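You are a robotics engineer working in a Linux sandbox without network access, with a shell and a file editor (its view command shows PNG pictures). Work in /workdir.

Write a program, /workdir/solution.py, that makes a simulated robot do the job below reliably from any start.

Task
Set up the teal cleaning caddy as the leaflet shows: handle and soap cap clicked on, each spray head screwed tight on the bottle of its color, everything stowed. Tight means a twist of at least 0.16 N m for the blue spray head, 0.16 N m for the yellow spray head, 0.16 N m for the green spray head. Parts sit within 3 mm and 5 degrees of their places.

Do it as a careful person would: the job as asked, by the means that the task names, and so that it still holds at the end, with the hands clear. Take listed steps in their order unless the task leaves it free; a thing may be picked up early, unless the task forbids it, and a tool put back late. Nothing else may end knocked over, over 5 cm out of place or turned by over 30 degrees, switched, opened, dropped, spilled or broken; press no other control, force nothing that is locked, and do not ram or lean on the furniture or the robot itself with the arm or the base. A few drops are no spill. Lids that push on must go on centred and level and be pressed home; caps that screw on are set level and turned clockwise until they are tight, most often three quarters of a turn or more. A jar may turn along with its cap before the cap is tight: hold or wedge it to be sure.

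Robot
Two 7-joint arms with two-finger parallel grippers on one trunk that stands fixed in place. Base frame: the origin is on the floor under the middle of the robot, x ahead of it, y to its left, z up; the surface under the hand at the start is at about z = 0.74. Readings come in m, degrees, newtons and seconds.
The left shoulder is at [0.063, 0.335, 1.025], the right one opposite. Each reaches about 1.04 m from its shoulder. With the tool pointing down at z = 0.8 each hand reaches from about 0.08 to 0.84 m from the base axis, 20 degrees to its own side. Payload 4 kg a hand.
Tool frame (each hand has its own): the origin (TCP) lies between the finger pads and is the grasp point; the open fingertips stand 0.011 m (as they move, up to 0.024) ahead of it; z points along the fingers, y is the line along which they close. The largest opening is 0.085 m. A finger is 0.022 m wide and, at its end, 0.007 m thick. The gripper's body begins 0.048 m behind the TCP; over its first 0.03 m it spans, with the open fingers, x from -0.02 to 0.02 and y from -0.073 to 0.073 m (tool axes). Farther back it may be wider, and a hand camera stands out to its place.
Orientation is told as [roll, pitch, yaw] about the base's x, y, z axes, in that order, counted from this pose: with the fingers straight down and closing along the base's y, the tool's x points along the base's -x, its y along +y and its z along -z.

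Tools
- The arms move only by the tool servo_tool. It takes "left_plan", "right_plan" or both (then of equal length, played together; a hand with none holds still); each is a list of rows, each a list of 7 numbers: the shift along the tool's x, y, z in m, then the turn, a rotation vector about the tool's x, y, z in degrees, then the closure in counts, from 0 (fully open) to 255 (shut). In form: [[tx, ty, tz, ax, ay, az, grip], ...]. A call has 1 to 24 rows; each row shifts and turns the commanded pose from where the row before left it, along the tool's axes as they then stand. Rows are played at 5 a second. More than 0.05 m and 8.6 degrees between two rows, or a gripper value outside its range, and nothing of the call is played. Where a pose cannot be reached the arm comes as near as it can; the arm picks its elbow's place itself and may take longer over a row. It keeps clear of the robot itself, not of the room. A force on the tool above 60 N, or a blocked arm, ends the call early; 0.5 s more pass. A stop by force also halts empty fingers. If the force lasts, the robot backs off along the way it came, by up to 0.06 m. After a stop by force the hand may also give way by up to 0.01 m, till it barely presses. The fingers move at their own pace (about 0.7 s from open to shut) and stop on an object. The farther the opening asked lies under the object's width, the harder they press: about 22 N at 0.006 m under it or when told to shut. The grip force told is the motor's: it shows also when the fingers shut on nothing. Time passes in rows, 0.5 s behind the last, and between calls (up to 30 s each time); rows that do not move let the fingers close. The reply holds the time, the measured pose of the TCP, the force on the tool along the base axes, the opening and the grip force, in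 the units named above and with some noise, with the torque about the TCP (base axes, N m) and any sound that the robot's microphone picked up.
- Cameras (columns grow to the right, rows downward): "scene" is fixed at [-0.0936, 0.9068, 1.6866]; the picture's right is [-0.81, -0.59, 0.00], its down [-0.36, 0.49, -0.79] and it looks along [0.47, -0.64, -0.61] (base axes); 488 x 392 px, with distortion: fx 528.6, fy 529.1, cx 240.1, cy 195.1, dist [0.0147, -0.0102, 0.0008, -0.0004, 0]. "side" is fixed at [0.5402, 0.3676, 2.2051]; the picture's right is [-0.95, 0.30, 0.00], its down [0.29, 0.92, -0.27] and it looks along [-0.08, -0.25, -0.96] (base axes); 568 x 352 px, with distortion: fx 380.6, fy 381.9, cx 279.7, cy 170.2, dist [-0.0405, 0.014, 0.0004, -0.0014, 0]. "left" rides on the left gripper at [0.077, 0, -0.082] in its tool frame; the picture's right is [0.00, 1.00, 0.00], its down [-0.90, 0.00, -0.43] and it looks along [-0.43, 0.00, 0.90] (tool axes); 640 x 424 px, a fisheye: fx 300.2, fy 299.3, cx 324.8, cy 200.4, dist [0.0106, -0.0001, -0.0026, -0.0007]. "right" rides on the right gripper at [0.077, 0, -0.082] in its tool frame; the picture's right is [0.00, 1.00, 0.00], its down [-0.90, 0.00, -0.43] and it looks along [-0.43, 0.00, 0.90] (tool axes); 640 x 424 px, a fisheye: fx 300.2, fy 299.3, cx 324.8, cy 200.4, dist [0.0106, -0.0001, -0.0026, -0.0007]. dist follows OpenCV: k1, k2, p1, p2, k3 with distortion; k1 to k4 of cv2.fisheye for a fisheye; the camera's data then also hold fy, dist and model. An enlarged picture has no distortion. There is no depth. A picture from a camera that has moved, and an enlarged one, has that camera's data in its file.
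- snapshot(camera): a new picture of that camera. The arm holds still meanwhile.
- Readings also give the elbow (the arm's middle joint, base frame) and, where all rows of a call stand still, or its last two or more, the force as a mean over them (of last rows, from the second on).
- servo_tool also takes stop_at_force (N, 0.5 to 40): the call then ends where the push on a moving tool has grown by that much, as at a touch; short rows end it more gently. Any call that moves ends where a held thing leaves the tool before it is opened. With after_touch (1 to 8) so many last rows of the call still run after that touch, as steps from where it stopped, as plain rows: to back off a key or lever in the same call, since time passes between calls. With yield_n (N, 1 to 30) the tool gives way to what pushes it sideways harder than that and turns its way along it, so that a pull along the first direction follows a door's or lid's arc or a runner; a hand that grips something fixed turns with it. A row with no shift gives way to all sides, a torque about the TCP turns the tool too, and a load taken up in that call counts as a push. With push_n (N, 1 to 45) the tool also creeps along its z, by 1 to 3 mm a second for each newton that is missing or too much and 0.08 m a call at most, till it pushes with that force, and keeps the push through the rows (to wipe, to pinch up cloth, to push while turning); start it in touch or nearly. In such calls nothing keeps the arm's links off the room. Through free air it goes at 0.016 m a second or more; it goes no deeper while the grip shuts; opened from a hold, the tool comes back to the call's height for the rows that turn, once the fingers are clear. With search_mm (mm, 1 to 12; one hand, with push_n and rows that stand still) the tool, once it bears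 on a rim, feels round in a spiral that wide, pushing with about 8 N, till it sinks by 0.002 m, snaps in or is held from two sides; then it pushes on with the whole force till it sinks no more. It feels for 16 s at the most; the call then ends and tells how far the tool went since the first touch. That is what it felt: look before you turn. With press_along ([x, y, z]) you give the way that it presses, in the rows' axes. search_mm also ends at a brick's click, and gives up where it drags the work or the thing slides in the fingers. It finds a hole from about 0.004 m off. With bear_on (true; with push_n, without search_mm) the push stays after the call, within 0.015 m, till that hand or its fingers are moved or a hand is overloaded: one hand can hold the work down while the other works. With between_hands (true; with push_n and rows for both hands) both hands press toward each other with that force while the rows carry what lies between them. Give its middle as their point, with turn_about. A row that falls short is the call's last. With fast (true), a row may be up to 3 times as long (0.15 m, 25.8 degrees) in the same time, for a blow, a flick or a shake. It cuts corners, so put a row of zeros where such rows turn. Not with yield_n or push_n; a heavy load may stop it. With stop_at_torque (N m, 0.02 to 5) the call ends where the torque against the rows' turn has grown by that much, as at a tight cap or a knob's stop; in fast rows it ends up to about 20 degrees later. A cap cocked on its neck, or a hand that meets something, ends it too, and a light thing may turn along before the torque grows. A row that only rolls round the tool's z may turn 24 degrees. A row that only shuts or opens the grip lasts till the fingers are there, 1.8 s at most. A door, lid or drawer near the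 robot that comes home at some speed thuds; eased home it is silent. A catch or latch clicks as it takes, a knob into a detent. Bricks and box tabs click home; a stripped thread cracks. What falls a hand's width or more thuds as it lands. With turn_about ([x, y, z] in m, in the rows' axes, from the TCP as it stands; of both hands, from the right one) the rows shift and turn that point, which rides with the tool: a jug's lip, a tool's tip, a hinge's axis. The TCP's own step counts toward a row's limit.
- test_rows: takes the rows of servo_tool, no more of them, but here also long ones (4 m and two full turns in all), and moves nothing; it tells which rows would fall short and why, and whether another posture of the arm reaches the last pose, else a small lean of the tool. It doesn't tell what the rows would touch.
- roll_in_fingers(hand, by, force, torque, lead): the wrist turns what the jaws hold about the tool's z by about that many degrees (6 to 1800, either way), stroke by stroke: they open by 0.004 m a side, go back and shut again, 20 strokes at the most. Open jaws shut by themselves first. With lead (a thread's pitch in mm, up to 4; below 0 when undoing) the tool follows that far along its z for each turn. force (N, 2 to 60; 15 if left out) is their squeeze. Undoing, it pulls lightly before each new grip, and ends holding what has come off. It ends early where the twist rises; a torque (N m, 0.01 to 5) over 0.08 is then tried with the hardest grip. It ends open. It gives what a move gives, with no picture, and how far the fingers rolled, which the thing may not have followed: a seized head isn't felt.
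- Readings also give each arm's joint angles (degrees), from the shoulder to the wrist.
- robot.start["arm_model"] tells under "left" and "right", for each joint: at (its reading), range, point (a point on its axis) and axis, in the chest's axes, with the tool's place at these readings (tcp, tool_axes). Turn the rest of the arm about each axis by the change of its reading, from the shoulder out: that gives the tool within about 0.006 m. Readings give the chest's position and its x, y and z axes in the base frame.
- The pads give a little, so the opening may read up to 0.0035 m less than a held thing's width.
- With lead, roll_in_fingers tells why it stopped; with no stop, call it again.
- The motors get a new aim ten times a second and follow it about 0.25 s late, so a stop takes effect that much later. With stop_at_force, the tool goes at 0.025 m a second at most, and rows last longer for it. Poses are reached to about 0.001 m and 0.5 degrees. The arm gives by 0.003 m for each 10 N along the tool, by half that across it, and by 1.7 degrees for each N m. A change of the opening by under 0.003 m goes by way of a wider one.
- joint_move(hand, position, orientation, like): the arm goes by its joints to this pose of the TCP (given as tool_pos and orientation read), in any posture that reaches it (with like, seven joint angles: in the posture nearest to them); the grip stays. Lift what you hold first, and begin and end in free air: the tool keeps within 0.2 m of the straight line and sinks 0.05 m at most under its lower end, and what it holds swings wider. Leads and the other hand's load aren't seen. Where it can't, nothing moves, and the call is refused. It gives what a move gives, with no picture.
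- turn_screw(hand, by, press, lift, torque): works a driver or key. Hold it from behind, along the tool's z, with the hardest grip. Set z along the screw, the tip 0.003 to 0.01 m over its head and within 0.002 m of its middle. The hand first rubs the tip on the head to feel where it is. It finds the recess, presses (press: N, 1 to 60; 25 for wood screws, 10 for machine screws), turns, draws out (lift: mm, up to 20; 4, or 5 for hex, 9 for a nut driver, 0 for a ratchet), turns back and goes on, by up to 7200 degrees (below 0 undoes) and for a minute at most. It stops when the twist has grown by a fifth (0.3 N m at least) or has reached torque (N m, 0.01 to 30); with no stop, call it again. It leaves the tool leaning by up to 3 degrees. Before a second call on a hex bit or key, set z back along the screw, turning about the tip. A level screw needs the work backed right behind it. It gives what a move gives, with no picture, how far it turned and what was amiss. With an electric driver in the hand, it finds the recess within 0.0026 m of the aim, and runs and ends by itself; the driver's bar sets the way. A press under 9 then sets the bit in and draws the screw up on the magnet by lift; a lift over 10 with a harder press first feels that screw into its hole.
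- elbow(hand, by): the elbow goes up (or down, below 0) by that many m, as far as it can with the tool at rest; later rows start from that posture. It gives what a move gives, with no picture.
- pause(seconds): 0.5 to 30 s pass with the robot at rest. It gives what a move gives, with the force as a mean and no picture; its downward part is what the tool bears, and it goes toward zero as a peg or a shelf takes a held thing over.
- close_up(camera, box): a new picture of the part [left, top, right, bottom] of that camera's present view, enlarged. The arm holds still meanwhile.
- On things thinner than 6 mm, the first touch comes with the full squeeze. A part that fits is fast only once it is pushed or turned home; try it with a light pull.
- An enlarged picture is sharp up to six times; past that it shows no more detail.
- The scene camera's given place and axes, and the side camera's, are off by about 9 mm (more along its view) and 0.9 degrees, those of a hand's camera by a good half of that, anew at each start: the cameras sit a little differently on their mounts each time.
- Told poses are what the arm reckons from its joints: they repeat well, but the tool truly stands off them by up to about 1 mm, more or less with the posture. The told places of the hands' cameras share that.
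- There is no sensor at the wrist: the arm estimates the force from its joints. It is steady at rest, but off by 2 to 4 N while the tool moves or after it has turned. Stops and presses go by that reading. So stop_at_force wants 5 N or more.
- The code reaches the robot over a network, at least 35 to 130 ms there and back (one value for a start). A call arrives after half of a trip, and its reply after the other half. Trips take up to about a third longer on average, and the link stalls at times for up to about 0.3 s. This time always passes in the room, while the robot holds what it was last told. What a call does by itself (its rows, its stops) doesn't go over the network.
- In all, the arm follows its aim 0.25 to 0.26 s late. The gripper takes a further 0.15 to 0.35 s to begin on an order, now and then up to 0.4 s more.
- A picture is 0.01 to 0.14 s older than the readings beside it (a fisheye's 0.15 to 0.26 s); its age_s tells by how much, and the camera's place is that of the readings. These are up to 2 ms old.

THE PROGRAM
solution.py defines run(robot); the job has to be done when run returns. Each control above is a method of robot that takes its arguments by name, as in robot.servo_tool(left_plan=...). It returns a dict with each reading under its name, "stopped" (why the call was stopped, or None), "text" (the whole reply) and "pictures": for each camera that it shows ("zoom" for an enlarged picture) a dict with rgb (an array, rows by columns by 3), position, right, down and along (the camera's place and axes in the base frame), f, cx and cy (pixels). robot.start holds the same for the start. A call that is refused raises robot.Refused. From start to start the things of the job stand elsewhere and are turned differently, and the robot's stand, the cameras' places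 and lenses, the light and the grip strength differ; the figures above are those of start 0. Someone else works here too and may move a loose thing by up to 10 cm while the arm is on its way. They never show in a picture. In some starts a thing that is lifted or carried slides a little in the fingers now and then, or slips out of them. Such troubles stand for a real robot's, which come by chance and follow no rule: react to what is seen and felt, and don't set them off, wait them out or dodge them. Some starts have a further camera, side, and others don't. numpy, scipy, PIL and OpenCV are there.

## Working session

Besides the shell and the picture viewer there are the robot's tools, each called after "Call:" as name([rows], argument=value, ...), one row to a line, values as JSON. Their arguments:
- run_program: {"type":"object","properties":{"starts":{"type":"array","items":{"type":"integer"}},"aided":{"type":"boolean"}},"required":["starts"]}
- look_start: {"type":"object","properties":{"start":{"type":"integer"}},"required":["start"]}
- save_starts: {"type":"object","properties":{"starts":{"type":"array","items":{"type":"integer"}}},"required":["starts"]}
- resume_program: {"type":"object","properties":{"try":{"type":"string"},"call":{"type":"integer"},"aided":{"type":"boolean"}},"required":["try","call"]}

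Start 0 reads:
time_s: 0.0
left_tool_pos: [0.3586, 0.1134, 1.1546]
left_orientation: [0.0, 0.0, 0.0]
left_contact_force: [0.0, 0.0, 0.0]
left_ft_torque: [0.0, 0.0, 0.0]
left_grip_width: 0.0853
left_grasp_force: 0.1
left_joint angles: [28.9, 7.9, -8.2, 78.1, 1.1, 94.1, 143.0]
left_elbow: [0.1119, 0.307, 1.4419]
right_tool_pos: [0.4267, -0.172, 1.15]
right_orientation: [0.0, 0.0, 0.0]
right_contact_force: [0.0, 0.0, 0.0]
right_ft_torque: [0.0, 0.0, 0.0]
right_grip_width: 0.0853
right_grasp_force: 0.0
right_joint angles: [-0.9, 14.4, -33.2, 73.2, 7.8, 94.6, 149.2]
right_elbow: [0.1609, -0.3378, 1.4331]
chest position: [0.0002, -0.0001, 1.0248]
chest axes: [[1.0, 0.0, 0.0], [0.0, 1.0, 0.0], [0.0, 0.0, 1.0]]
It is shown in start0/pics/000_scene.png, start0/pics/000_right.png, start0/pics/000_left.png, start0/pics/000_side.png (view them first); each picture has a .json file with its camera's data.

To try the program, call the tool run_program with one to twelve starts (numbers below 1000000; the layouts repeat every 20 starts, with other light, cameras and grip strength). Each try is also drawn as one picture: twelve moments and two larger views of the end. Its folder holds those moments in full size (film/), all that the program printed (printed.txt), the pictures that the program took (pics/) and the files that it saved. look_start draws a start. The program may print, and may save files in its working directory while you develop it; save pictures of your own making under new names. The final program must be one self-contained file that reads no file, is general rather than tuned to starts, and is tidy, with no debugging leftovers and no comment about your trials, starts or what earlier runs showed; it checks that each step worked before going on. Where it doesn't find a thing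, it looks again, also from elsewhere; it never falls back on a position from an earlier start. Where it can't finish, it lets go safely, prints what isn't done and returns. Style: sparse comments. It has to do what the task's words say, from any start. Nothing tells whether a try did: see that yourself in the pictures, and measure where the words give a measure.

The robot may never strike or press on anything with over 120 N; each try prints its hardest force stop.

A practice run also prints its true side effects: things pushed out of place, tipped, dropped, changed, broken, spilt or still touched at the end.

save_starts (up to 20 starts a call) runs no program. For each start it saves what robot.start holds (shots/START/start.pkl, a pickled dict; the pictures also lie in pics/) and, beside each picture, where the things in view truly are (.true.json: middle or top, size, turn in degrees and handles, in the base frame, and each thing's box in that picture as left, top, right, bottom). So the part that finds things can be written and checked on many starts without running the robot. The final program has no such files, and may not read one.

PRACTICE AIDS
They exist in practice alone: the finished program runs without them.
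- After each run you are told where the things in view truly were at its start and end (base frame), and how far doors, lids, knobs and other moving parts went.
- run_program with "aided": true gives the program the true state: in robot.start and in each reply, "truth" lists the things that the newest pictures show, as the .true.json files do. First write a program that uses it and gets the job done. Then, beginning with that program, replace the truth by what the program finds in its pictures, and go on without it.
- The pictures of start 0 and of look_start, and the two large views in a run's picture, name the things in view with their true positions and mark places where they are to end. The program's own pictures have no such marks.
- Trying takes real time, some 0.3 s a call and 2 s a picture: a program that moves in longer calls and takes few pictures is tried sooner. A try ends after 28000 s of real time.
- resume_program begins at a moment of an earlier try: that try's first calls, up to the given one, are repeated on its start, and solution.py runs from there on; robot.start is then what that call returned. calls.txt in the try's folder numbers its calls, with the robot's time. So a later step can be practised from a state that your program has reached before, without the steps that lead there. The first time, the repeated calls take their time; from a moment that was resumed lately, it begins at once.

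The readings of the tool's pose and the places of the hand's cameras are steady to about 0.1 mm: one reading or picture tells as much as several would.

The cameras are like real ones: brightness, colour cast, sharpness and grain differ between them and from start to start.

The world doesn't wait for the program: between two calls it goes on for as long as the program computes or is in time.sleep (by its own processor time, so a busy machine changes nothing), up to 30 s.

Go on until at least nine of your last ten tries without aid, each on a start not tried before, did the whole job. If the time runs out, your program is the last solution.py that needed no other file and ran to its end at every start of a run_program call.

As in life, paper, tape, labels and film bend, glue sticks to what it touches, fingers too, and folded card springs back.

```bash
cd /workdir; ls -laR . | head -50; for f in start0/pics/*.json; do echo $f; cat $f; echo; done; nproc; free -g; python3 -c "import cv2, scipy, numpy, sys; print(cv2.__version__, scipy.__version__, numpy.__version__, sys.version)"
```

```text
.:
total 16
drwxr-xr-x  4 agent agent 4096 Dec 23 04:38 .
drwxr-xr-x 22 root  root  4096 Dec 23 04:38 ..
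drwxr-xr-x  2 agent agent 4096 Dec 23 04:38 pics
drwxr-xr-x  3 agent agent 4096 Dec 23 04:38 start0

./pics:
total 8
drwxr-xr-x 2 agent agent 4096 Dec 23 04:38 .
drwxr-xr-x 4 agent agent 4096 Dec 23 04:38 ..

./start0:
total 12
drwxr-xr-x 3 agent agent 4096 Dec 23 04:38 .
drwxr-xr-x 4 agent agent 4096 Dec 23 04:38 ..
drwxr-xr-x 2 agent agent 4096 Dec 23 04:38 pics

./start0/pics:
total 1316
drwxr-xr-x 2 agent agent   4096 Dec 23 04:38 .
drwxr-xr-x 3 agent agent   4096 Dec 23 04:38 ..
-rw-r--r-- 1 agent agent    274 Jan  1  1970 000_left.json
-rw-r--r-- 1 agent agent 335668 Jan  1  1970 000_left.png
-rw-r--r-- 1 agent agent    274 Jan  1  1970 000_right.json
-rw-r--r-- 1 agent agent 375820 Jan  1  1970 000_right.png
-rw-r--r-- 1 agent agent    279 Jan  1  1970 000_scene.json
-rw-r--r-- 1 agent agent 318877 Jan  1  1970 000_scene.png
-rw-r--r-- 1 agent agent    275 Jan  1  1970 000_side.json
-rw-r--r-- 1 agent agent 288992 Jan  1  1970 000_side.png
start0/pics/000_left.json
{"position": [0.2815, 0.1135, 1.2362], "right": [-0.0006, 1.0, -0.0013], "down": [0.9024, 0.001, 0.4308], "along": [0.4308, -0.0009, -0.9024], "f": 300.2, "cx": 324.8, "cy": 200.4, "fy": 299.3, "dist": [0.0106, -0.0001, -0.0026, -0.0007], "model": "fisheye", "age_s": 0.206}
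start0/pics/000_right.json
{"position": [0.3488, -0.1714, 1.2311], "right": [-0.0006, 1.0, -0.0014], "down": [0.9024, 0.0011, 0.431], "along": [0.431, -0.0009, -0.9024], "f": 300.2, "cx": 324.8, "cy": 200.4, "fy": 299.3, "dist": [0.0106, -0.0001, -0.0026, -0.0007], "model": "fisheye", "age_s": 0.241}
start0/pics/000_scene.json
{"position": [-0.0936, 0.9068, 1.6866], "right": [-0.8068, -0.5909, 0.0], "down": [-0.3587, 0.4898, -0.7946], "along": [0.4695, -0.6411, -0.6071], "f": 528.6, "cx": 240.1, "cy": 195.1, "fy": 529.1, "dist": [0.0147, -0.0102, 0.0008, -0.0004, 0], "model": "radial", "age_s": 0.095}
start0/pics/000_side.json
{"position": [0.5402, 0.3676, 2.2051], "right": [-0.9546, 0.2978, 0.0], "down": [0.2871, 0.9205, -0.2651], "along": [-0.079, -0.2531, -0.9642], "f": 380.6, "cx": 279.7, "cy": 170.2, "fy": 381.9, "dist": [-0.0405, 0.014, 0.0004, -0.0014, 0], "model": "radial", "age_s": 0.084}
2
               total        used        free      shared  buff/cache   available
Mem:               3           0           3           0           0           3
Swap:              0           0           0
4.12.0 1.16.1 2.3.5 3.13.15 (main, Aug  5 2026, 12:25:43) [GCC 15.3.0]
```

View /workdir/start0/pics/000_scene.png

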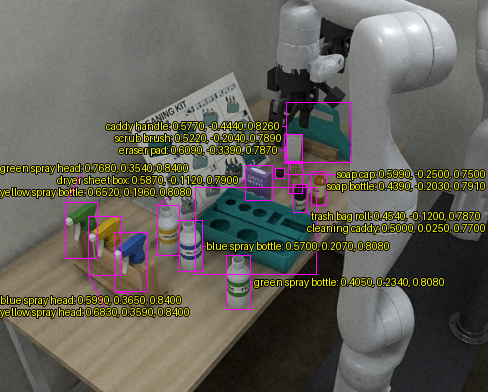

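View /workdir/start0/pics/000_right.png

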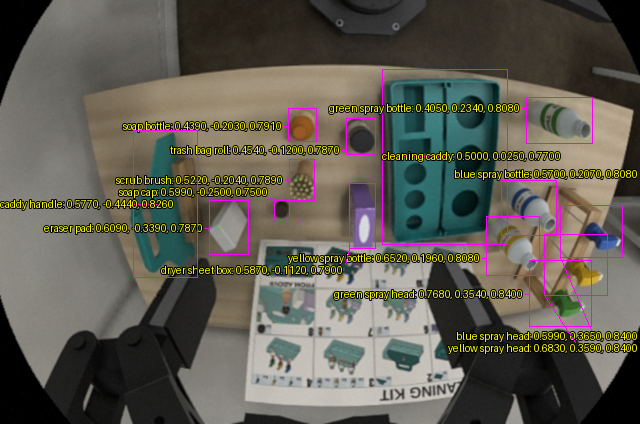

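View /workdir/start0/pics/000_left.png

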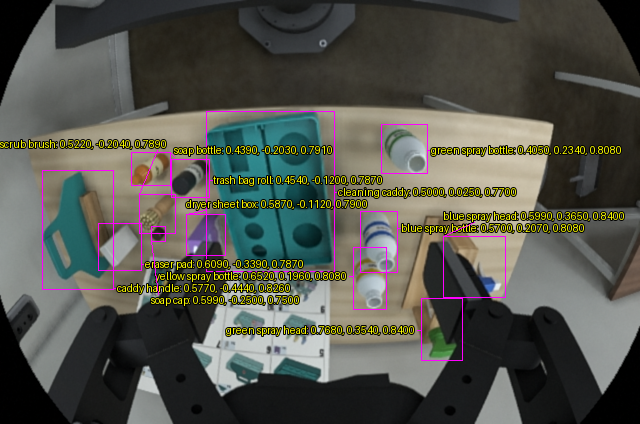

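View /workdir/start0/pics/000_side.png

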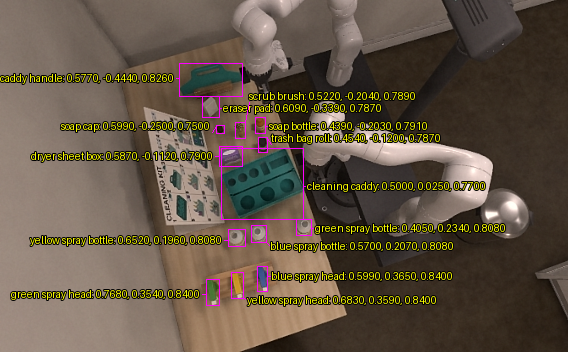

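Call:
save_starts(starts=[0,1,2,3,4,5,6,7,8,9,10,11,12,13,14,15,16,17,18,19])

```text
shots/0: start.pkl, pics/000_scene.true.json, pics/000_right.true.json, pics/000_left.true.json, pics/000_side.true.json
shots/1: start.pkl, pics/000_scene.true.json, pics/000_right.true.json, pics/000_left.true.json, pics/000_side.true.json
shots/2: start.pkl, pics/000_scene.true.json, pics/000_right.true.json, pics/000_left.true.json, pics/000_side.true.json
shots/3: start.pkl, pics/000_scene.true.json, pics/000_right.true.json, pics/000_left.true.json, pics/000_side.true.json
shots/4: start.pkl, pics/000_scene.true.json, pics/000_right.true.json, pics/000_left.true.json, pics/000_side.true.json
shots/5: start.pkl, pics/000_scene.true.json, pics/000_right.true.json, pics/000_left.true.json, pics/000_side.true.json
shots/6: start.pkl, pics/000_scene.true.json, pics/000_right.true.json, pics/000_left.true.json, pics/000_side.true.json
shots/7: start.pkl, pics/000_scene.true.json, pics/000_right.true.json, pics/000_left.true.json, pics/000_side.true.json
shots/8: start.pkl, pics/000_scene.true.json, pics/000_right.true.json, pics/000_left.true.json, pics/000_side.true.json
shots/9: start.pkl, pics/000_scene.true.json, pics/000_right.true.json, pics/000_left.true.json, pics/000_side.true.json
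shots/10: start.pkl, pics/000_scene.true.json, pics/000_right.true.json, pics/000_left.true.json, pics/000_side.true.json
shots/11: start.pkl, pics/000_scene.true.json, pics/000_right.true.json, pics/000_left.true.json, pics/000_side.true.json
shots/12: start.pkl, pics/000_scene.true.json, pics/000_right.true.json, pics/000_left.true.json, pics/000_side.true.json
shots/13: start.pkl, pics/000_scene.true.json, pics/000_right.true.json, pics/000_left.true.json, pics/000_side.true.json
shots/14: start.pkl, pics/000_scene.true.json, pics/000_right.true.json, pics/000_left.true.json, pics/000_side.true.json
shots/15: start.pkl, pics/000_scene.true.json, pics/000_right.true.json, pics/000_left.true.json, pics/000_side.true.json
shots/16: start.pkl, pics/000_scene.true.json, pics/000_right.true.json, pics/000_left.true.json, pics/000_side.true.json
shots/17: start.pkl, pics/000_scene.true.json, pics/000_right.true.json, pics/000_left.true.json, pics/000_side.true.json
shots/18: start.pkl, pics/000_scene.true.json, pics/000_right.true.json, pics/000_left.true.json, pics/000_side.true.json
shots/19: start.pkl, pics/000_scene.true.json, pics/000_right.true.json, pics/000_left.true.json, pics/000_side.true.json
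```

```bash
cd /workdir; ls -R shots/0; cat shots/0/pics/000_right.true.json; python3 -c "
import pickle
s=pickle.load(open('shots/0/start.pkl','rb'))
for k,v in s.items():
    if k=='pictures':
        for c,p in v.items(): print(c,{a:(b if a!='rgb' else b.shape) for a,b in p.items()})
    else: print(k,':',v)
"
```

```text
shots/0:
pics
start.pkl

shots/0/pics:
000_left.json
000_left.png
000_left.true.json
000_right.json
000_right.png
000_right.true.json
000_scene.json
000_scene.png
000_scene.true.json
000_side.json
000_side.png
000_side.true.json
{"time_s": 0.0, "things": [{"name": "cleaning caddy", "centre": [0.5, 0.025, 0.77], "size": [0.27, 0.18, 0.06], "yaw": 6.0, "tilt": 0, "foot_top_z": [0.74, 0.8], "box": [382, 69, 507, 244]}, {"name": "blue spray bottle", "centre": [0.57, 0.207, 0.808], "size": [0.052, 0.052, 0.136], "yaw": 3.0, "tilt": 0, "foot_top_z": [0.74, 0.876], "box": [501, 180, 556, 235]}, {"name": "yellow spray bottle", "centre": [0.652, 0.196, 0.808], "size": [0.052, 0.052, 0.136], "yaw": 115.0, "tilt": 0, "foot_top_z": [0.74, 0.876], "box": [486, 216, 539, 275]}, {"name": "green spray bottle", "centre": [0.405, 0.234, 0.808], "size": [0.052, 0.052, 0.136], "yaw": 29.0, "tilt": 0, "foot_top_z": [0.74, 0.876], "box": [526, 97, 592, 143]}, {"name": "dryer sheet box", "centre": [0.587, -0.112, 0.79], "size": [0.07, 0.03, 0.1], "yaw": 0.0, "tilt": 0, "foot_top_z": [0.74, 0.84], "box": [349, 183, 375, 248]}, {"name": "eraser pad", "centre": [0.609, -0.339, 0.787], "size": [0.024, 0.05, 0.095], "yaw": 116.0, "tilt": 0, "foot_top_z": [0.74, 0.835], "box": [209, 200, 248, 254]}, {"name": "soap bottle", "centre": [0.439, -0.203, 0.791], "size": [0.036, 0.036, 0.102], "yaw": -124.0, "tilt": 0, "foot_top_z": [0.74, 0.842], "box": [288, 108, 316, 141]}, {"name":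 "trash bag roll", "centre": [0.454, -0.12, 0.787], "size": [0.034, 0.034, 0.095], "yaw": -40.0, "tilt": 0, "foot_top_z": [0.74, 0.835], "box": [346, 118, 375, 154]}, {"name": "scrub brush", "centre": [0.522, -0.204, 0.789], "size": [0.035, 0.035, 0.098], "yaw": -97.0, "tilt": 0, "foot_top_z": [0.74, 0.838], "box": [289, 159, 314, 200]}, {"name": "caddy handle", "centre": [0.577, -0.444, 0.826], "size": [0.262, 0.014, 0.161], "yaw": -2.0, "tilt": 1, "foot_top_z": [0.746, 0.907], "box": [133, 130, 197, 277]}, {"name": "blue spray head", "centre": [0.599, 0.365, 0.84], "size": [0.08, 0.034, 0.161], "yaw": -94.0, "tilt": 0, "foot_top_z": [0.76, 0.921], "box": [560, 205, 622, 257]}, {"name": "yellow spray head", "centre": [0.683, 0.359, 0.84], "size": [0.08, 0.034, 0.161], "yaw": -94.0, "tilt": 0, "foot_top_z": [0.76, 0.921], "box": [544, 234, 607, 295]}, {"name": "green spray head", "centre": [0.768, 0.354, 0.84], "size": [0.08, 0.034, 0.161], "yaw": -94.0, "tilt": 0, "foot_top_z": [0.76, 0.921], "box": [529, 260, 591, 326]}, {"name": "soap cap", "centre": [0.599, -0.25, 0.75], "size": [0.026, 0.026, 0.02], "yaw": 100.0, "tilt": 0, "foot_top_z": [0.74, 0.76], "box": [274, 200, 289, 219]}]}stopped : None
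text : time_s: 0.0
left_tool_pos: [0.3586, 0.1134, 1.1546]
left_orientation: [0.0, 0.0, 0.0]
left_contact_force: [0.0, 0.0, 0.0]
left_ft_torque: [0.0, 0.0, 0.0]
left_grip_width: 0.0853
left_grasp_force: 0.1
left_joint angles: [28.9, 7.9, -8.2, 78.1, 1.1, 94.1, 143.0]
left_elbow: [0.1119, 0.307, 1.4419]
right_tool_pos: [0.4267, -0.172, 1.15]
right_orientation: [0.0, 0.0, 0.0]
right_contact_force: [0.0, 0.0, 0.0]
right_ft_torque: [0.0, 0.0, 0.0]
right_grip_width: 0.0853
right_grasp_force: 0.0
right_joint angles: [-0.9, 14.4, -33.2, 73.2, 7.8, 94.6, 149.2]
right_elbow: [0.1609, -0.3378, 1.4331]
chest position: [0.0002, -0.0001, 1.0248]
chest axes: [[1.0, 0.0, 0.0], [0.0, 1.0, 0.0], [0.0, 0.0, 1.0]]
time_s : 0.0
left_tool_pos : [0.3586, 0.1134, 1.1546]
left_orientation : [0.0, 0.0, 0.0]
left_contact_force : [0.0, 0.0, 0.0]
left_ft_torque : [0.0, 0.0, 0.0]
left_grip_width : 0.0853
left_grasp_force : 0.1
left_joint angles : [28.9, 7.9, -8.2, 78.1, 1.1, 94.1, 143.0]
left_elbow : [0.1119, 0.307, 1.4419]
right_tool_pos : [0.4267, -0.172, 1.15]
right_orientation : [0.0, 0.0, 0.0]
right_contact_force : [0.0, 0.0, 0.0]
right_ft_torque : [0.0, 0.0, 0.0]
right_grip_width : 0.0853
right_grasp_force : 0.0
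right_joint angles : [-0.9, 14.4, -33.2, 73.2, 7.8, 94.6, 149.2]
right_elbow : [0.1609, -0.3378, 1.4331]
chest position : [0.0002, -0.0001, 1.0248]
chest axes : [[1.0, 0.0, 0.0], [0.0, 1.0, 0.0], [0.0, 0.0, 1.0]]
scene {'position': array([-0.0936,  0.9068,  1.6866]), 'right': array([-0.8068, -0.5909,  0.    ]), 'down': array([-0.3587,  0.4898, -0.7946]), 'along': array([ 0.4695, -0.6411, -0.6071]), 'f': 528.6, 'cx': 240.1, 'cy': 195.1, 'fy': 529.1, 'dist': array([ 0.0147, -0.0102,  0.0008, -0.0004,  0.    ]), 'model': 'radial', 'age_s': 0.095, 'rgb': (392, 488, 3)}
right {'position': array([ 0.3488, -0.1714,  1.2311]), 'right': array([-6.0e-04,  1.0e+00, -1.4e-03]), 'down': array([0.9024, 0.0011, 0.431 ]), 'along': array([ 4.310e-01, -9.000e-04, -9.024e-01]), 'f': 300.2, 'cx': 324.8, 'cy': 200.4, 'fy': 299.3, 'dist': array([ 0.0106, -0.0001, -0.0026, -0.0007]), 'model': 'fisheye', 'age_s': 0.241, 'rgb': (424, 640, 3)}
left {'position': array([0.2815, 0.1135, 1.2362]), 'right': array([-6.0e-04,  1.0e+00, -1.3e-03]), 'down': array([0.9024, 0.001 , 0.4308]), 'along': array([ 4.308e-01, -9.000e-04, -9.024e-01]), 'f': 300.2, 'cx': 324.8, 'cy': 200.4, 'fy': 299.3, 'dist': array([ 0.0106, -0.0001, -0.0026, -0.0007]), 'model': 'fisheye', 'age_s': 0.206, 'rgb': (424, 640, 3)}
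side {'position': array([0.5402, 0.3676, 2.2051]), 'right': array([-0.9546,  0.2978,  0.    ]), 'down': array([ 0.2871,  0.9205, -0.2651]), 'along': array([-0.079 , -0.2531, -0.9642]), 'f': 380.6, 'cx': 279.7, 'cy': 170.2, 'fy': 381.9, 'dist': array([-0.0405,  0.014 ,  0.0004, -0.0014,  0.    ]), 'model': 'radial', 'age_s': 0.084, 'rgb': (352, 568, 3)}
arm_model : {'left': {'at': [28.95, 7.87, -8.19, 78.11, 1.11, 94.1, 143.02], 'range': [[-175.0, 175.0], [-126.0, 126.0], [-175.0, 175.0], [2.0, 145.0], [-175.0, 175.0], [-117.0, 117.0], [-175.0, 175.0]], 'point': [[0.06, 0.33, -0.1284], [0.0626, 0.3347, 0.0], [0.0909, 0.3263, 0.2084], [0.1122, 0.3073, 0.4169], [0.2745, 0.1772, 0.432], [0.3588, 0.1135, 0.4395], [0.3587, 0.1133, 0.2721]], 'axis': [[0.0, 0.0, -1.0], [0.484, 0.8751, 0.0], [0.1198, -0.0663, 0.9906], [0.6026, 0.7978, -0.0195], [0.7968, -0.6001, 0.0715], [0.6016, 0.7988, -0.0001], [0.0, -0.0001, -1.0]], 'slides': [False, False, False, False, False, False, False], 'tcp': [0.3587, 0.1133, 0.13], 'tool_axes': [[-1.0, 0.0001, 0.0], [0.0001, 1.0, -0.0001], [0.0, -0.0001, -1.0]]}, 'right': {'at': [-0.94, 14.35, -33.17, 73.22, 7.81, 94.64, 149.23], 'range': [[-175.0, 175.0], [-126.0, 126.0], [-175.0, 175.0], [2.0, 145.0], [-175.0, 175.0], [-117.0, 117.0], [-175.0, 175.0]], 'point': [[0.06, -0.33, -0.1284], [0.0599, -0.3354, 0.0], [0.1119, -0.3426, 0.2038], [0.1608, -0.3381, 0.4085], [0.336, -0.2264, 0.4262], [0.4266, -0.1723, 0.4348], [0.4266, -0.1721, 0.2674]], 'axis': [[0.0, 0.0, 1.0], [0.0164, 0.9999, 0.0], [-0.2478, 0.0041, -0.9688], [-0.5162, 0.8456, 0.1356], [-0.8565, -0.5098, -0.081], [-0.5115, 0.8593, 0.0001], [0.0, -0.0001, 1.0]], 'slides': [False, False, False, False, False, False, False], 'tcp': [0.4266, -0.1721, 0.1253], 'tool_axes': [[-1.0, 0.0001, 0.0], [0.0001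, 1.0, 0.0001], [0.0, 0.0001, -1.0]]}}
```

```bash
cd /workdir; mkdir -p dev; cat > dev/mont.py <<'EOF'
import pickle, numpy as np, cv2, json, glob
def mont(ims, cols):
    h=max(i.shape[0] for i in ims); w=max(i.shape[1] for i in ims)
    rows=(len(ims)+cols-1)//cols
    M=np.zeros((rows*h,cols*w,3),np.uint8)
    for k,i in enumerate(ims):
        M[k//cols*h:k//cols*h+i.shape[0],k%cols*w:k%cols*w+i.shape[1]]=i
    return M
if __name__=='__main__':
    for cam in ['scene','right']:
        ims=[]
        for s in range(20):
            st=pickle.load(open(f'shots/{s}/start.pkl','rb'))
            im=st[cam]['rgb'][:,:,::-1].copy()
            cv2.putText(im,str(s),(5,25),0,0.9,(0,255,255),2)
            ims.append(im)
        cv2.imwrite(f'dev/m_{cam}.png',mont(ims,4))
EOF
python3 dev/mont.py; python3 -c "
import json,glob,pickle
for s in range(20):
    T={}
    for f in glob.glob(f'shots/{s}/pics/*.true.json'):
        for t in json.load(open(f))['things']: T[t['name']]=t
    st=pickle.load(open(f'shots/{s}/start.pkl','rb'))
    print('START',s,st['left_tool_pos'],st['right_tool_pos'],st['chest position'],[k for k in ('scene','side') if k in st], st['scene']['position'])
    print('  ',' | '.join('%s %.3f %.3f %d'%(''.join(w[:3] for w in n.split()),t['centre'][0],t['centre'][1],t['yaw']) for n,t in sorted(T.items())))
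    print('  ',sorted(set(t['foot_top_z'][0] for t in T.values())))
"
```

```text
Traceback (most recent call last):
  File "/workdir/dev/mont.py", line 14, in <module>
    im=st[cam]['rgb'][:,:,::-1].copy()
       ~~^^^^^
KeyError: 'scene'
Traceback (most recent call last):
  File "<string>", line 8, in <module>
    print('START',s,st['left_tool_pos'],st['right_tool_pos'],st['chest position'],[k for k in ('scene','side') if k in st], st['scene']['position'])
                                                                                                                            ~~^^^^^^^^^
KeyError: 'scene'
```

View /workdir/dev/m_scene.png

```text
The path /workdir/dev/m_scene.png does not exist. Please provide a valid path.
```

```bash
cd /workdir; sed -i "s/st\[cam\]\['rgb'\]/st['pictures'][cam]['rgb']/" dev/mont.py; python3 dev/mont.py; python3 -c "
import json,glob,pickle
for s in range(20):
    T={}
    for f in glob.glob(f'shots/{s}/pics/*.true.json'):
        for t in json.load(open(f))['things']: T[t['name']]=t
    st=pickle.load(open(f'shots/{s}/start.pkl','rb'))
    print('START',s,st['left_tool_pos'],st['right_tool_pos'],st['chest position'],[k for k in st['pictures']], st['pictures']['scene']['position'])
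    print('  ',' | '.join('%s %.3f %.3f %d'%(''.join(w[:3] for w in n.split()),t['centre'][0],t['centre'][1],t['yaw']) for n,t in sorted(T.items())))
    print('  ',sorted(set(t['foot_top_z'][0] for t in T.values())))
"
```

```text
START 0 [0.3586, 0.1134, 1.1546] [0.4267, -0.172, 1.15] [0.0002, -0.0001, 1.0248] ['scene', 'right', 'left', 'side'] [-0.0936  0.9068  1.6866]
   blusprbot 0.570 0.207 3 | blusprhea 0.599 0.365 -94 | cadhan 0.577 -0.444 -2 | clecad 0.500 0.025 6 | dryshebox 0.587 -0.112 0 | erapad 0.609 -0.339 116 | gresprbot 0.405 0.234 29 | gresprhea 0.768 0.354 -94 | scrbru 0.522 -0.204 -97 | soabot 0.439 -0.203 -124 | soacap 0.599 -0.250 100 | trabagrol 0.454 -0.120 -40 | yelsprbot 0.652 0.196 115 | yelsprhea 0.683 0.359 -94
   [0.74, 0.746, 0.76]
START 1 [0.4374, 0.1421, 1.0673] [0.4117, -0.2046, 1.1378] [-0.0002, 0.0001, 1.0247] ['scene', 'right', 'left', 'side'] [0.8412 0.7768 1.9404]
   blusprbot 0.481 0.204 -113 | blusprhea 0.575 0.357 -82 | cadhan 0.648 -0.427 -2 | clecad 0.592 -0.041 -92 | dryshebox 0.739 -0.131 82 | drysta 0.661 0.357 -82 | erapad 0.519 -0.234 156 | gresprbot 0.597 0.159 -41 | gresprhea 0.743 0.382 -82 | scrbru 0.690 -0.271 10 | soabot 0.451 -0.043 -123 | soacap 0.555 -0.298 60 | trabagrol 0.773 -0.518 -2 | yelsprbot 0.702 0.196 -88 | yelsprhea 0.659 0.370 -82
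   [0.74, 0.746, 0.76]
START 2 [0.4275, 0.1695, 1.1161] [0.3608, -0.1061, 1.1532] [-0.0001, -0.0002, 1.0248] ['scene', 'right', 'left', 'side'] [0.4728 0.6589 1.5489]
   blusprbot 0.330 0.271 7 | blusprhea 0.415 0.299 -90 | cadhan 0.648 -0.384 18 | clecad 0.511 -0.035 -90 | dryshebox 0.552 -0.235 -82 | drysta 0.500 0.286 -90 | erapad 0.389 -0.074 -171 | gresprbot 0.464 0.182 -6 | gresprhea 0.585 0.300 -90 | scrbru 0.642 -0.159 141 | soabot 0.352 0.077 -145 | soacap 0.347 -0.164 115 | trabagrol 0.648 -0.482 -64 | yelsprbot 0.767 0.262 96 | yelsprhea 0.500 0.299 -90
   [0.74, 0.746, 0.76]
START 3 [0.4153, 0.1977, 1.1523] [0.4404, -0.1325, 1.1027] [-0.0001, 0.0001, 1.0248] ['scene', 'right', 'left', 'side'] [0.6291 0.567  1.6873]
   blusprbot 0.856 0.300 -46 | blusprhea 0.474 0.397 -95 | cadhan 0.512 -0.367 -4 | clecad 0.535 0.052 -156 | dryshebox 0.482 -0.189 86 | drysta 0.558 0.376 -95 | erapad 0.422 -0.275 79 | gresprbot 0.479 0.252 -7 | gresprhea 0.643 0.381 -95 | scrbru 0.639 -0.121 -178 | slohol 0.512 -0.366 -94 | soabot 0.560 -0.132 169 | soacap 0.543 -0.518 146 | trabagrol 0.400 -0.219 63 | yelsprbot 0.582 0.255 -124 | yelsprhea 0.559 0.389 -95
   [0.74, 0.746, 0.76]
START 4 [0.4997, 0.3285, 1.057] [0.3575, -0.1169, 1.1465] [-0.0, 0.0002, 1.025] ['scene', 'right', 'left', 'side'] [0.6966 0.9211 1.9195]
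   blusprbot 0.355 0.360 69 | blusprhea 0.540 0.390 -55 | cadhan 0.598 -0.376 11 | clecad 0.476 0.099 -5 | dryshebox 0.534 -0.092 -100 | drysta 0.617 0.428 -55 | erapad 0.483 -0.190 28 | gresprbot 0.454 0.255 78 | gresprhea 0.679 0.487 -55 | lea 0.776 0.080 -93 | scrbru 0.579 -0.201 104 | soabot 0.430 -0.058 40 | soacap 0.608 -0.061 95 | trabagrol 0.745 -0.196 69 | yelsprbot 0.544 0.252 102 | yelsprhea 0.609 0.439 -55
   [0.74, 0.746, 0.76]
START 5 [0.3496, 0.1398, 1.1624] [0.4289, -0.1659, 1.0619] [0.0003, -0.0001, 1.0249] ['scene', 'right', 'left', 'side'] [ 0.7541 -0.54    1.7273]
   blusprbot 0.417 0.074 82 | blusprhea 0.476 0.378 -90 | cadhan 0.667 -0.371 -2 | clecad 0.579 0.045 88 | dryshebox 0.680 -0.241 148 | erapad 0.600 -0.241 -145 | gresprbot 0.412 0.236 161 | gresprhea 0.646 0.378 -90 | scrbru 0.454 -0.510 126 | slohol 0.667 -0.369 -92 | soabot 0.409 -0.107 -138 | soacap 0.461 -0.280 -61 | trabagrol 0.430 -0.026 148 | yelsprbot 0.733 0.337 -90 | yelsprhea 0.561 0.378 -90
   [0.74, 0.746, 0.76]
START 6 [0.4112, 0.2069, 1.1521] [0.414, -0.2014, 1.1392] [-0.0001, 0.0001, 1.0248] ['scene', 'right', 'left', 'side'] [0.0792 0.7115 1.4583]
   blusprbot 0.480 0.409 51 | blusprhea 0.590 0.378 -92 | cadhan 0.532 -0.411 17 | clecad 0.561 0.016 -92 | dryshebox 0.413 -0.294 2 | erapad 0.622 -0.206 -2 | gresprbot 0.435 0.227 149 | gresprhea 0.760 0.373 -92 | scrbru 0.427 -0.229 16 | soabot 0.406 -0.152 59 | soacap 0.490 -0.229 1 | trabagrol 0.397 -0.029 -82 | yelsprbot 0.652 0.234 -31 | yelsprhea 0.675 0.375 -92
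   [0.74, 0.746, 0.76]
START 7 [0.3976, 0.2308, 1.1344] [0.4413, -0.1286, 1.1259] [0.0001, 0.0002, 1.0248] ['scene', 'right', 'left', 'side'] [0.1192 1.0544 1.6183]
   blusprbot 0.480 -0.035 33 | blusprhea 0.603 0.471 -118 | cadhan 0.670 -0.315 -27 | clecad 0.638 0.104 -84 | dryshebox 0.603 -0.164 19 | erapad 0.720 -0.117 92 | gresprbot 0.485 0.296 -77 | gresprhea 0.753 0.391 -118 | scrbru 0.498 -0.347 -154 | soabot 0.459 0.110 -88 | soacap 0.503 -0.208 -133 | trabagrol 0.661 -0.098 88 | yelsprbot 0.466 0.184 132 | yelsprhea 0.678 0.431 -118
   [0.74, 0.746, 0.76]
START 8 [0.3977, 0.2304, 1.1274] [0.4414, -0.1287, 1.0663] [-0.0001, -0.0002, 1.0248] ['scene', 'right', 'left', 'side'] [ 0.6928 -0.5996  1.7169]
   blusprbot 0.506 0.191 -42 | blusprhea 0.664 0.308 -89 | cadhan 0.616 -0.398 0 | clecad 0.672 0.040 -90 | dryshebox 0.728 -0.211 68 | erapad 0.858 -0.299 58 | gresprbot 0.534 0.415 56 | gresprhea 0.834 0.311 -89 | scrbru 0.528 -0.267 -89 | slohol 0.616 -0.397 -90 | soabot 0.557 -0.135 107 | soacap 0.766 -0.477 -135 | trabagrol 0.760 -0.329 130 | yelsprbot 0.527 0.006 161 | yelsprhea 0.749 0.310 -89
   [0.74, 0.746, 0.76]
START 9 [0.4427, 0.1237, 1.0586] [0.4489, -0.3056, 1.1115] [0.0, 0.0, 1.0248] ['scene', 'right', 'left', 'side'] [ 0.7494 -0.6192  1.6711]
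   blusprbot 0.703 0.231 -71 | blusprhea 0.396 0.330 -101 | cadhan 0.498 -0.464 -8 | clecad 0.497 -0.104 -91 | dryshebox 0.477 -0.595 28 | drysta 0.476 0.300 -101 | erapad 0.548 -0.367 -141 | gresprbot 0.418 0.124 168 | gresprhea 0.562 0.296 -101 | scrbru 0.642 -0.192 67 | slohol 0.498 -0.462 -98 | soabot 0.378 -0.334 53 | soacap 0.354 -0.085 -9 | trabagrol 0.714 -0.341 142 | yelsprbot 0.575 0.108 36 | yelsprhea 0.479 0.313 -101
   [0.74, 0.746, 0.76]
START 10 [0.3923, 0.2393, 1.1086] [0.4284, -0.1677, 1.1221] [-0.0001, -0.0, 1.0248] ['scene', 'right', 'left', 'side'] [0.0484 0.9787 1.7175]
   blusprbot 0.591 0.293 61 | blusprhea 0.582 0.407 -83 | cadhan 0.616 -0.324 -10 | clecad 0.622 0.007 88 | dryshebox 0.605 -0.417 179 | erapad 0.579 -0.193 60 | gresprbot 0.533 0.193 -91 | gresprhea 0.750 0.428 -83 | scrbru 0.653 -0.211 177 | slohol 0.617 -0.322 -100 | soabot 0.471 0.097 67 | soacap 0.484 -0.185 -110 | trabagrol 0.470 0.015 -122 | yelsprbot 0.425 0.244 173 | yelsprhea 0.666 0.418 -83
   [0.74, 0.746, 0.76]
START 11 [0.4058, 0.2159, 1.1393] [0.4435, -0.1198, 1.1244] [0.0001, -0.0001, 1.0249] ['scene', 'right', 'left', 'side'] [0.2998 0.8346 1.5304]
   blusprbot 0.813 0.468 -49 | blusprhea 0.475 0.463 -88 | cadhan 0.534 -0.294 0 | clecad 0.556 0.108 -94 | dryshebox 0.739 -0.168 -137 | erapad 0.433 -0.101 126 | gresprbot 0.579 0.357 -178 | gresprhea 0.645 0.468 -88 | scrbru 0.699 -0.020 -85 | slohol 0.534 -0.293 -90 | soabot 0.439 -0.203 -178 | soacap 0.663 -0.111 -136 | trabagrol 0.547 -0.404 27 | yelsprbot 0.401 0.124 -21 | yelsprhea 0.560 0.466 -88
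   [0.74, 0.746, 0.76]
START 12 [0.4115, 0.2052, 1.0889] [0.4551, -0.0676, 1.1117] [-0.0, 0.0001, 1.0249] ['scene', 'right', 'left', 'side'] [-0.2749  1.2693  1.9078]
   blusprbot 0.402 0.282 -110 | blusprhea 0.383 0.478 -95 | cadhan 0.450 -0.332 -4 | clecad 0.511 0.065 -90 | dryshebox 0.643 0.051 -107 | drysta 0.466 0.457 -95 | erapad 0.556 -0.419 2 | gresprbot 0.360 0.190 30 | gresprhea 0.552 0.463 -95 | scrbru 0.434 -0.114 147 | slohol 0.450 -0.330 -94 | soabot 0.333 -0.015 -87 | soacap 0.647 -0.033 137 | trabagrol 0.511 -0.172 12 | yelsprbot 0.523 0.283 26 | yelsprhea 0.468 0.471 -95
   [0.74, 0.746, 0.76]
START 13 [0.4218, 0.1834, 1.1543] [0.4346, -0.1492, 1.0748] [0.0, -0.0001, 1.0247] ['scene', 'right', 'left', 'side'] [0.217  1.1308 1.5913]
   blusprbot 0.566 0.515 146 | blusprhea 0.576 0.378 -90 | cadhan 0.628 -0.416 6 | clecad 0.633 0.042 -12 | dryshebox 0.668 -0.126 104 | erapad 0.747 -0.244 99 | gresprbot 0.533 0.261 -108 | gresprhea 0.746 0.378 -90 | scrbru 0.620 -0.325 168 | soabot 0.590 -0.188 1 | soacap 0.530 -0.272 -147 | trabagrol 0.548 -0.120 -70 | yelsprbot 0.667 0.240 -124 | yelsprhea 0.661 0.378 -90
   [0.74, 0.746, 0.76]
START 14 [0.4265, 0.1713, 1.1031] [0.4206, -0.1862, 1.09] [-0.0, 0.0, 1.0248] ['scene', 'right', 'left', 'side'] [0.1619 0.718  1.4237]
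   blusprbot 0.423 0.288 48 | blusprhea 0.546 0.351 -80 | cadhan 0.556 -0.317 4 | clecad 0.540 0.037 -89 | dryshebox 0.497 -0.498 71 | drysta 0.632 0.353 -80 | erapad 0.409 -0.181 -115 | gresprbot 0.391 0.169 -143 | gresprhea 0.713 0.381 -80 | scrbru 0.684 -0.052 -38 | slohol 0.556 -0.316 -86 | soabot 0.434 -0.377 99 | soacap 0.827 -0.284 -153 | trabagrol 0.572 -0.204 24 | yelsprbot 0.684 0.066 -76 | yelsprhea 0.630 0.366 -80
   [0.74, 0.746, 0.76]
START 15 [0.4053, 0.216, 1.1584] [0.4223, -0.1809, 1.0827] [-0.0, 0.0001, 1.0247] ['scene', 'right', 'left', 'side'] [0.6196 0.8005 1.4202]
   blusprbot 0.360 0.117 178 | blusprhea 0.454 0.372 -80 | cadhan 0.525 -0.422 9 | clecad 0.536 0.031 -84 | dryshebox 0.554 -0.210 -6 | drysta 0.540 0.373 -80 | erapad 0.414 -0.195 -14 | gresprbot 0.324 0.365 39 | gresprhea 0.622 0.400 -80 | scrbru 0.562 -0.328 71 | slohol 0.525 -0.421 -81 | soabot 0.340 -0.220 114 | soacap 0.481 -0.287 159 | trabagrol 0.572 -0.152 70 | yelsprbot 0.382 0.222 -109 | yelsprhea 0.538 0.386 -80
   [0.74, 0.746, 0.76]
START 16 [0.4736, 0.2669, 1.0919] [0.4311, -0.1587, 1.106] [0.0001, -0.0, 1.0247] ['scene', 'right', 'left', 'side'] [ 0.5307 -0.5504  1.675 ]
   blusprbot 0.849 0.383 92 | blusprhea 0.531 0.434 -91 | cadhan 0.724 -0.350 -22 | clecad 0.582 0.107 -155 | dryshebox 0.743 -0.152 -79 | drysta 0.616 0.419 -91 | erapad 0.841 -0.218 0 | gresprbot 0.449 0.304 -57 | gresprhea 0.701 0.430 -91 | scrbru 0.555 -0.104 -99 | soabot 0.465 -0.111 -98 | soacap 0.583 -0.167 -137 | trabagrol 0.658 -0.124 166 | yelsprbot 0.612 0.300 70 | yelsprhea 0.616 0.432 -91
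   [0.74, 0.746, 0.76]
START 17 [0.3603, 0.1085, 1.1462] [0.3974, -0.232, 1.1317] [0.0001, 0.0001, 1.0247] ['scene', 'right', 'left', 'side'] [0.0964 0.6561 1.4514]
   blusprbot 0.557 0.377 10 | blusprhea 0.381 0.287 -95 | cadhan 0.548 -0.532 -9 | clecad 0.533 -0.110 -87 | dryshebox 0.387 -0.218 -123 | drysta 0.464 0.266 -95 | erapad 0.355 -0.385 -16 | gresprbot 0.337 0.068 29 | gresprhea 0.550 0.272 -95 | scrbru 0.659 -0.370 -79 | soabot 0.439 0.091 -8 | soacap 0.531 -0.304 -31 | trabagrol 0.729 -0.380 113 | yelsprbot 0.599 0.155 62 | yelsprhea 0.466 0.280 -95
   [0.74, 0.746, 0.76]
START 18 [0.4484, 0.1035, 1.0853] [0.458, -0.2938, 1.0976] [-0.0001, 0.0001, 1.0248] ['scene', 'right', 'left', 'side'] [0.8489 0.551  2.0232]
   blusprbot 0.543 0.098 69 | blusprhea 0.539 0.224 -72 | cadhan 0.602 -0.496 1 | clecad 0.611 -0.085 -90 | dryshebox 0.591 -0.388 128 | drysta 0.624 0.238 -72 | erapad 0.658 -0.274 -46 | gresprbot 0.465 -0.238 -172 | gresprhea 0.700 0.278 -72 | scrbru 0.756 -0.376 8 | slohol 0.601 -0.494 -89 | soabot 0.445 -0.067 151 | soacap 0.599 -0.613 -47 | trabagrol 0.537 -0.306 116 | yelsprbot 0.819 0.265 -91 | yelsprhea 0.620 0.251 -72
   [0.74, 0.746, 0.76]
START 19 [0.4401, 0.1336, 1.0989] [0.4298, -0.1637, 1.1477] [-0.0001, 0.0002, 1.0246] ['scene', 'right', 'left', 'side'] [0.713  0.8936 1.8085]
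   blusprbot 0.400 0.232 -100 | blusprhea 0.456 0.374 -97 | cadhan 0.647 -0.477 -2 | clecad 0.549 0.015 -175 | dryshebox 0.436 -0.159 -89 | drysta 0.539 0.351 -97 | erapad 0.640 -0.129 123 | gresprbot 0.591 0.203 -144 | gresprhea 0.625 0.353 -97 | scrbru 0.517 -0.410 -33 | soabot 0.622 -0.295 99 | soacap 0.577 -0.221 -9 | trabagrol 0.496 -0.295 3 | yelsprbot 0.686 0.232 -96 | yelsprhea 0.541 0.364 -97
   [0.74, 0.746, 0.76]
```

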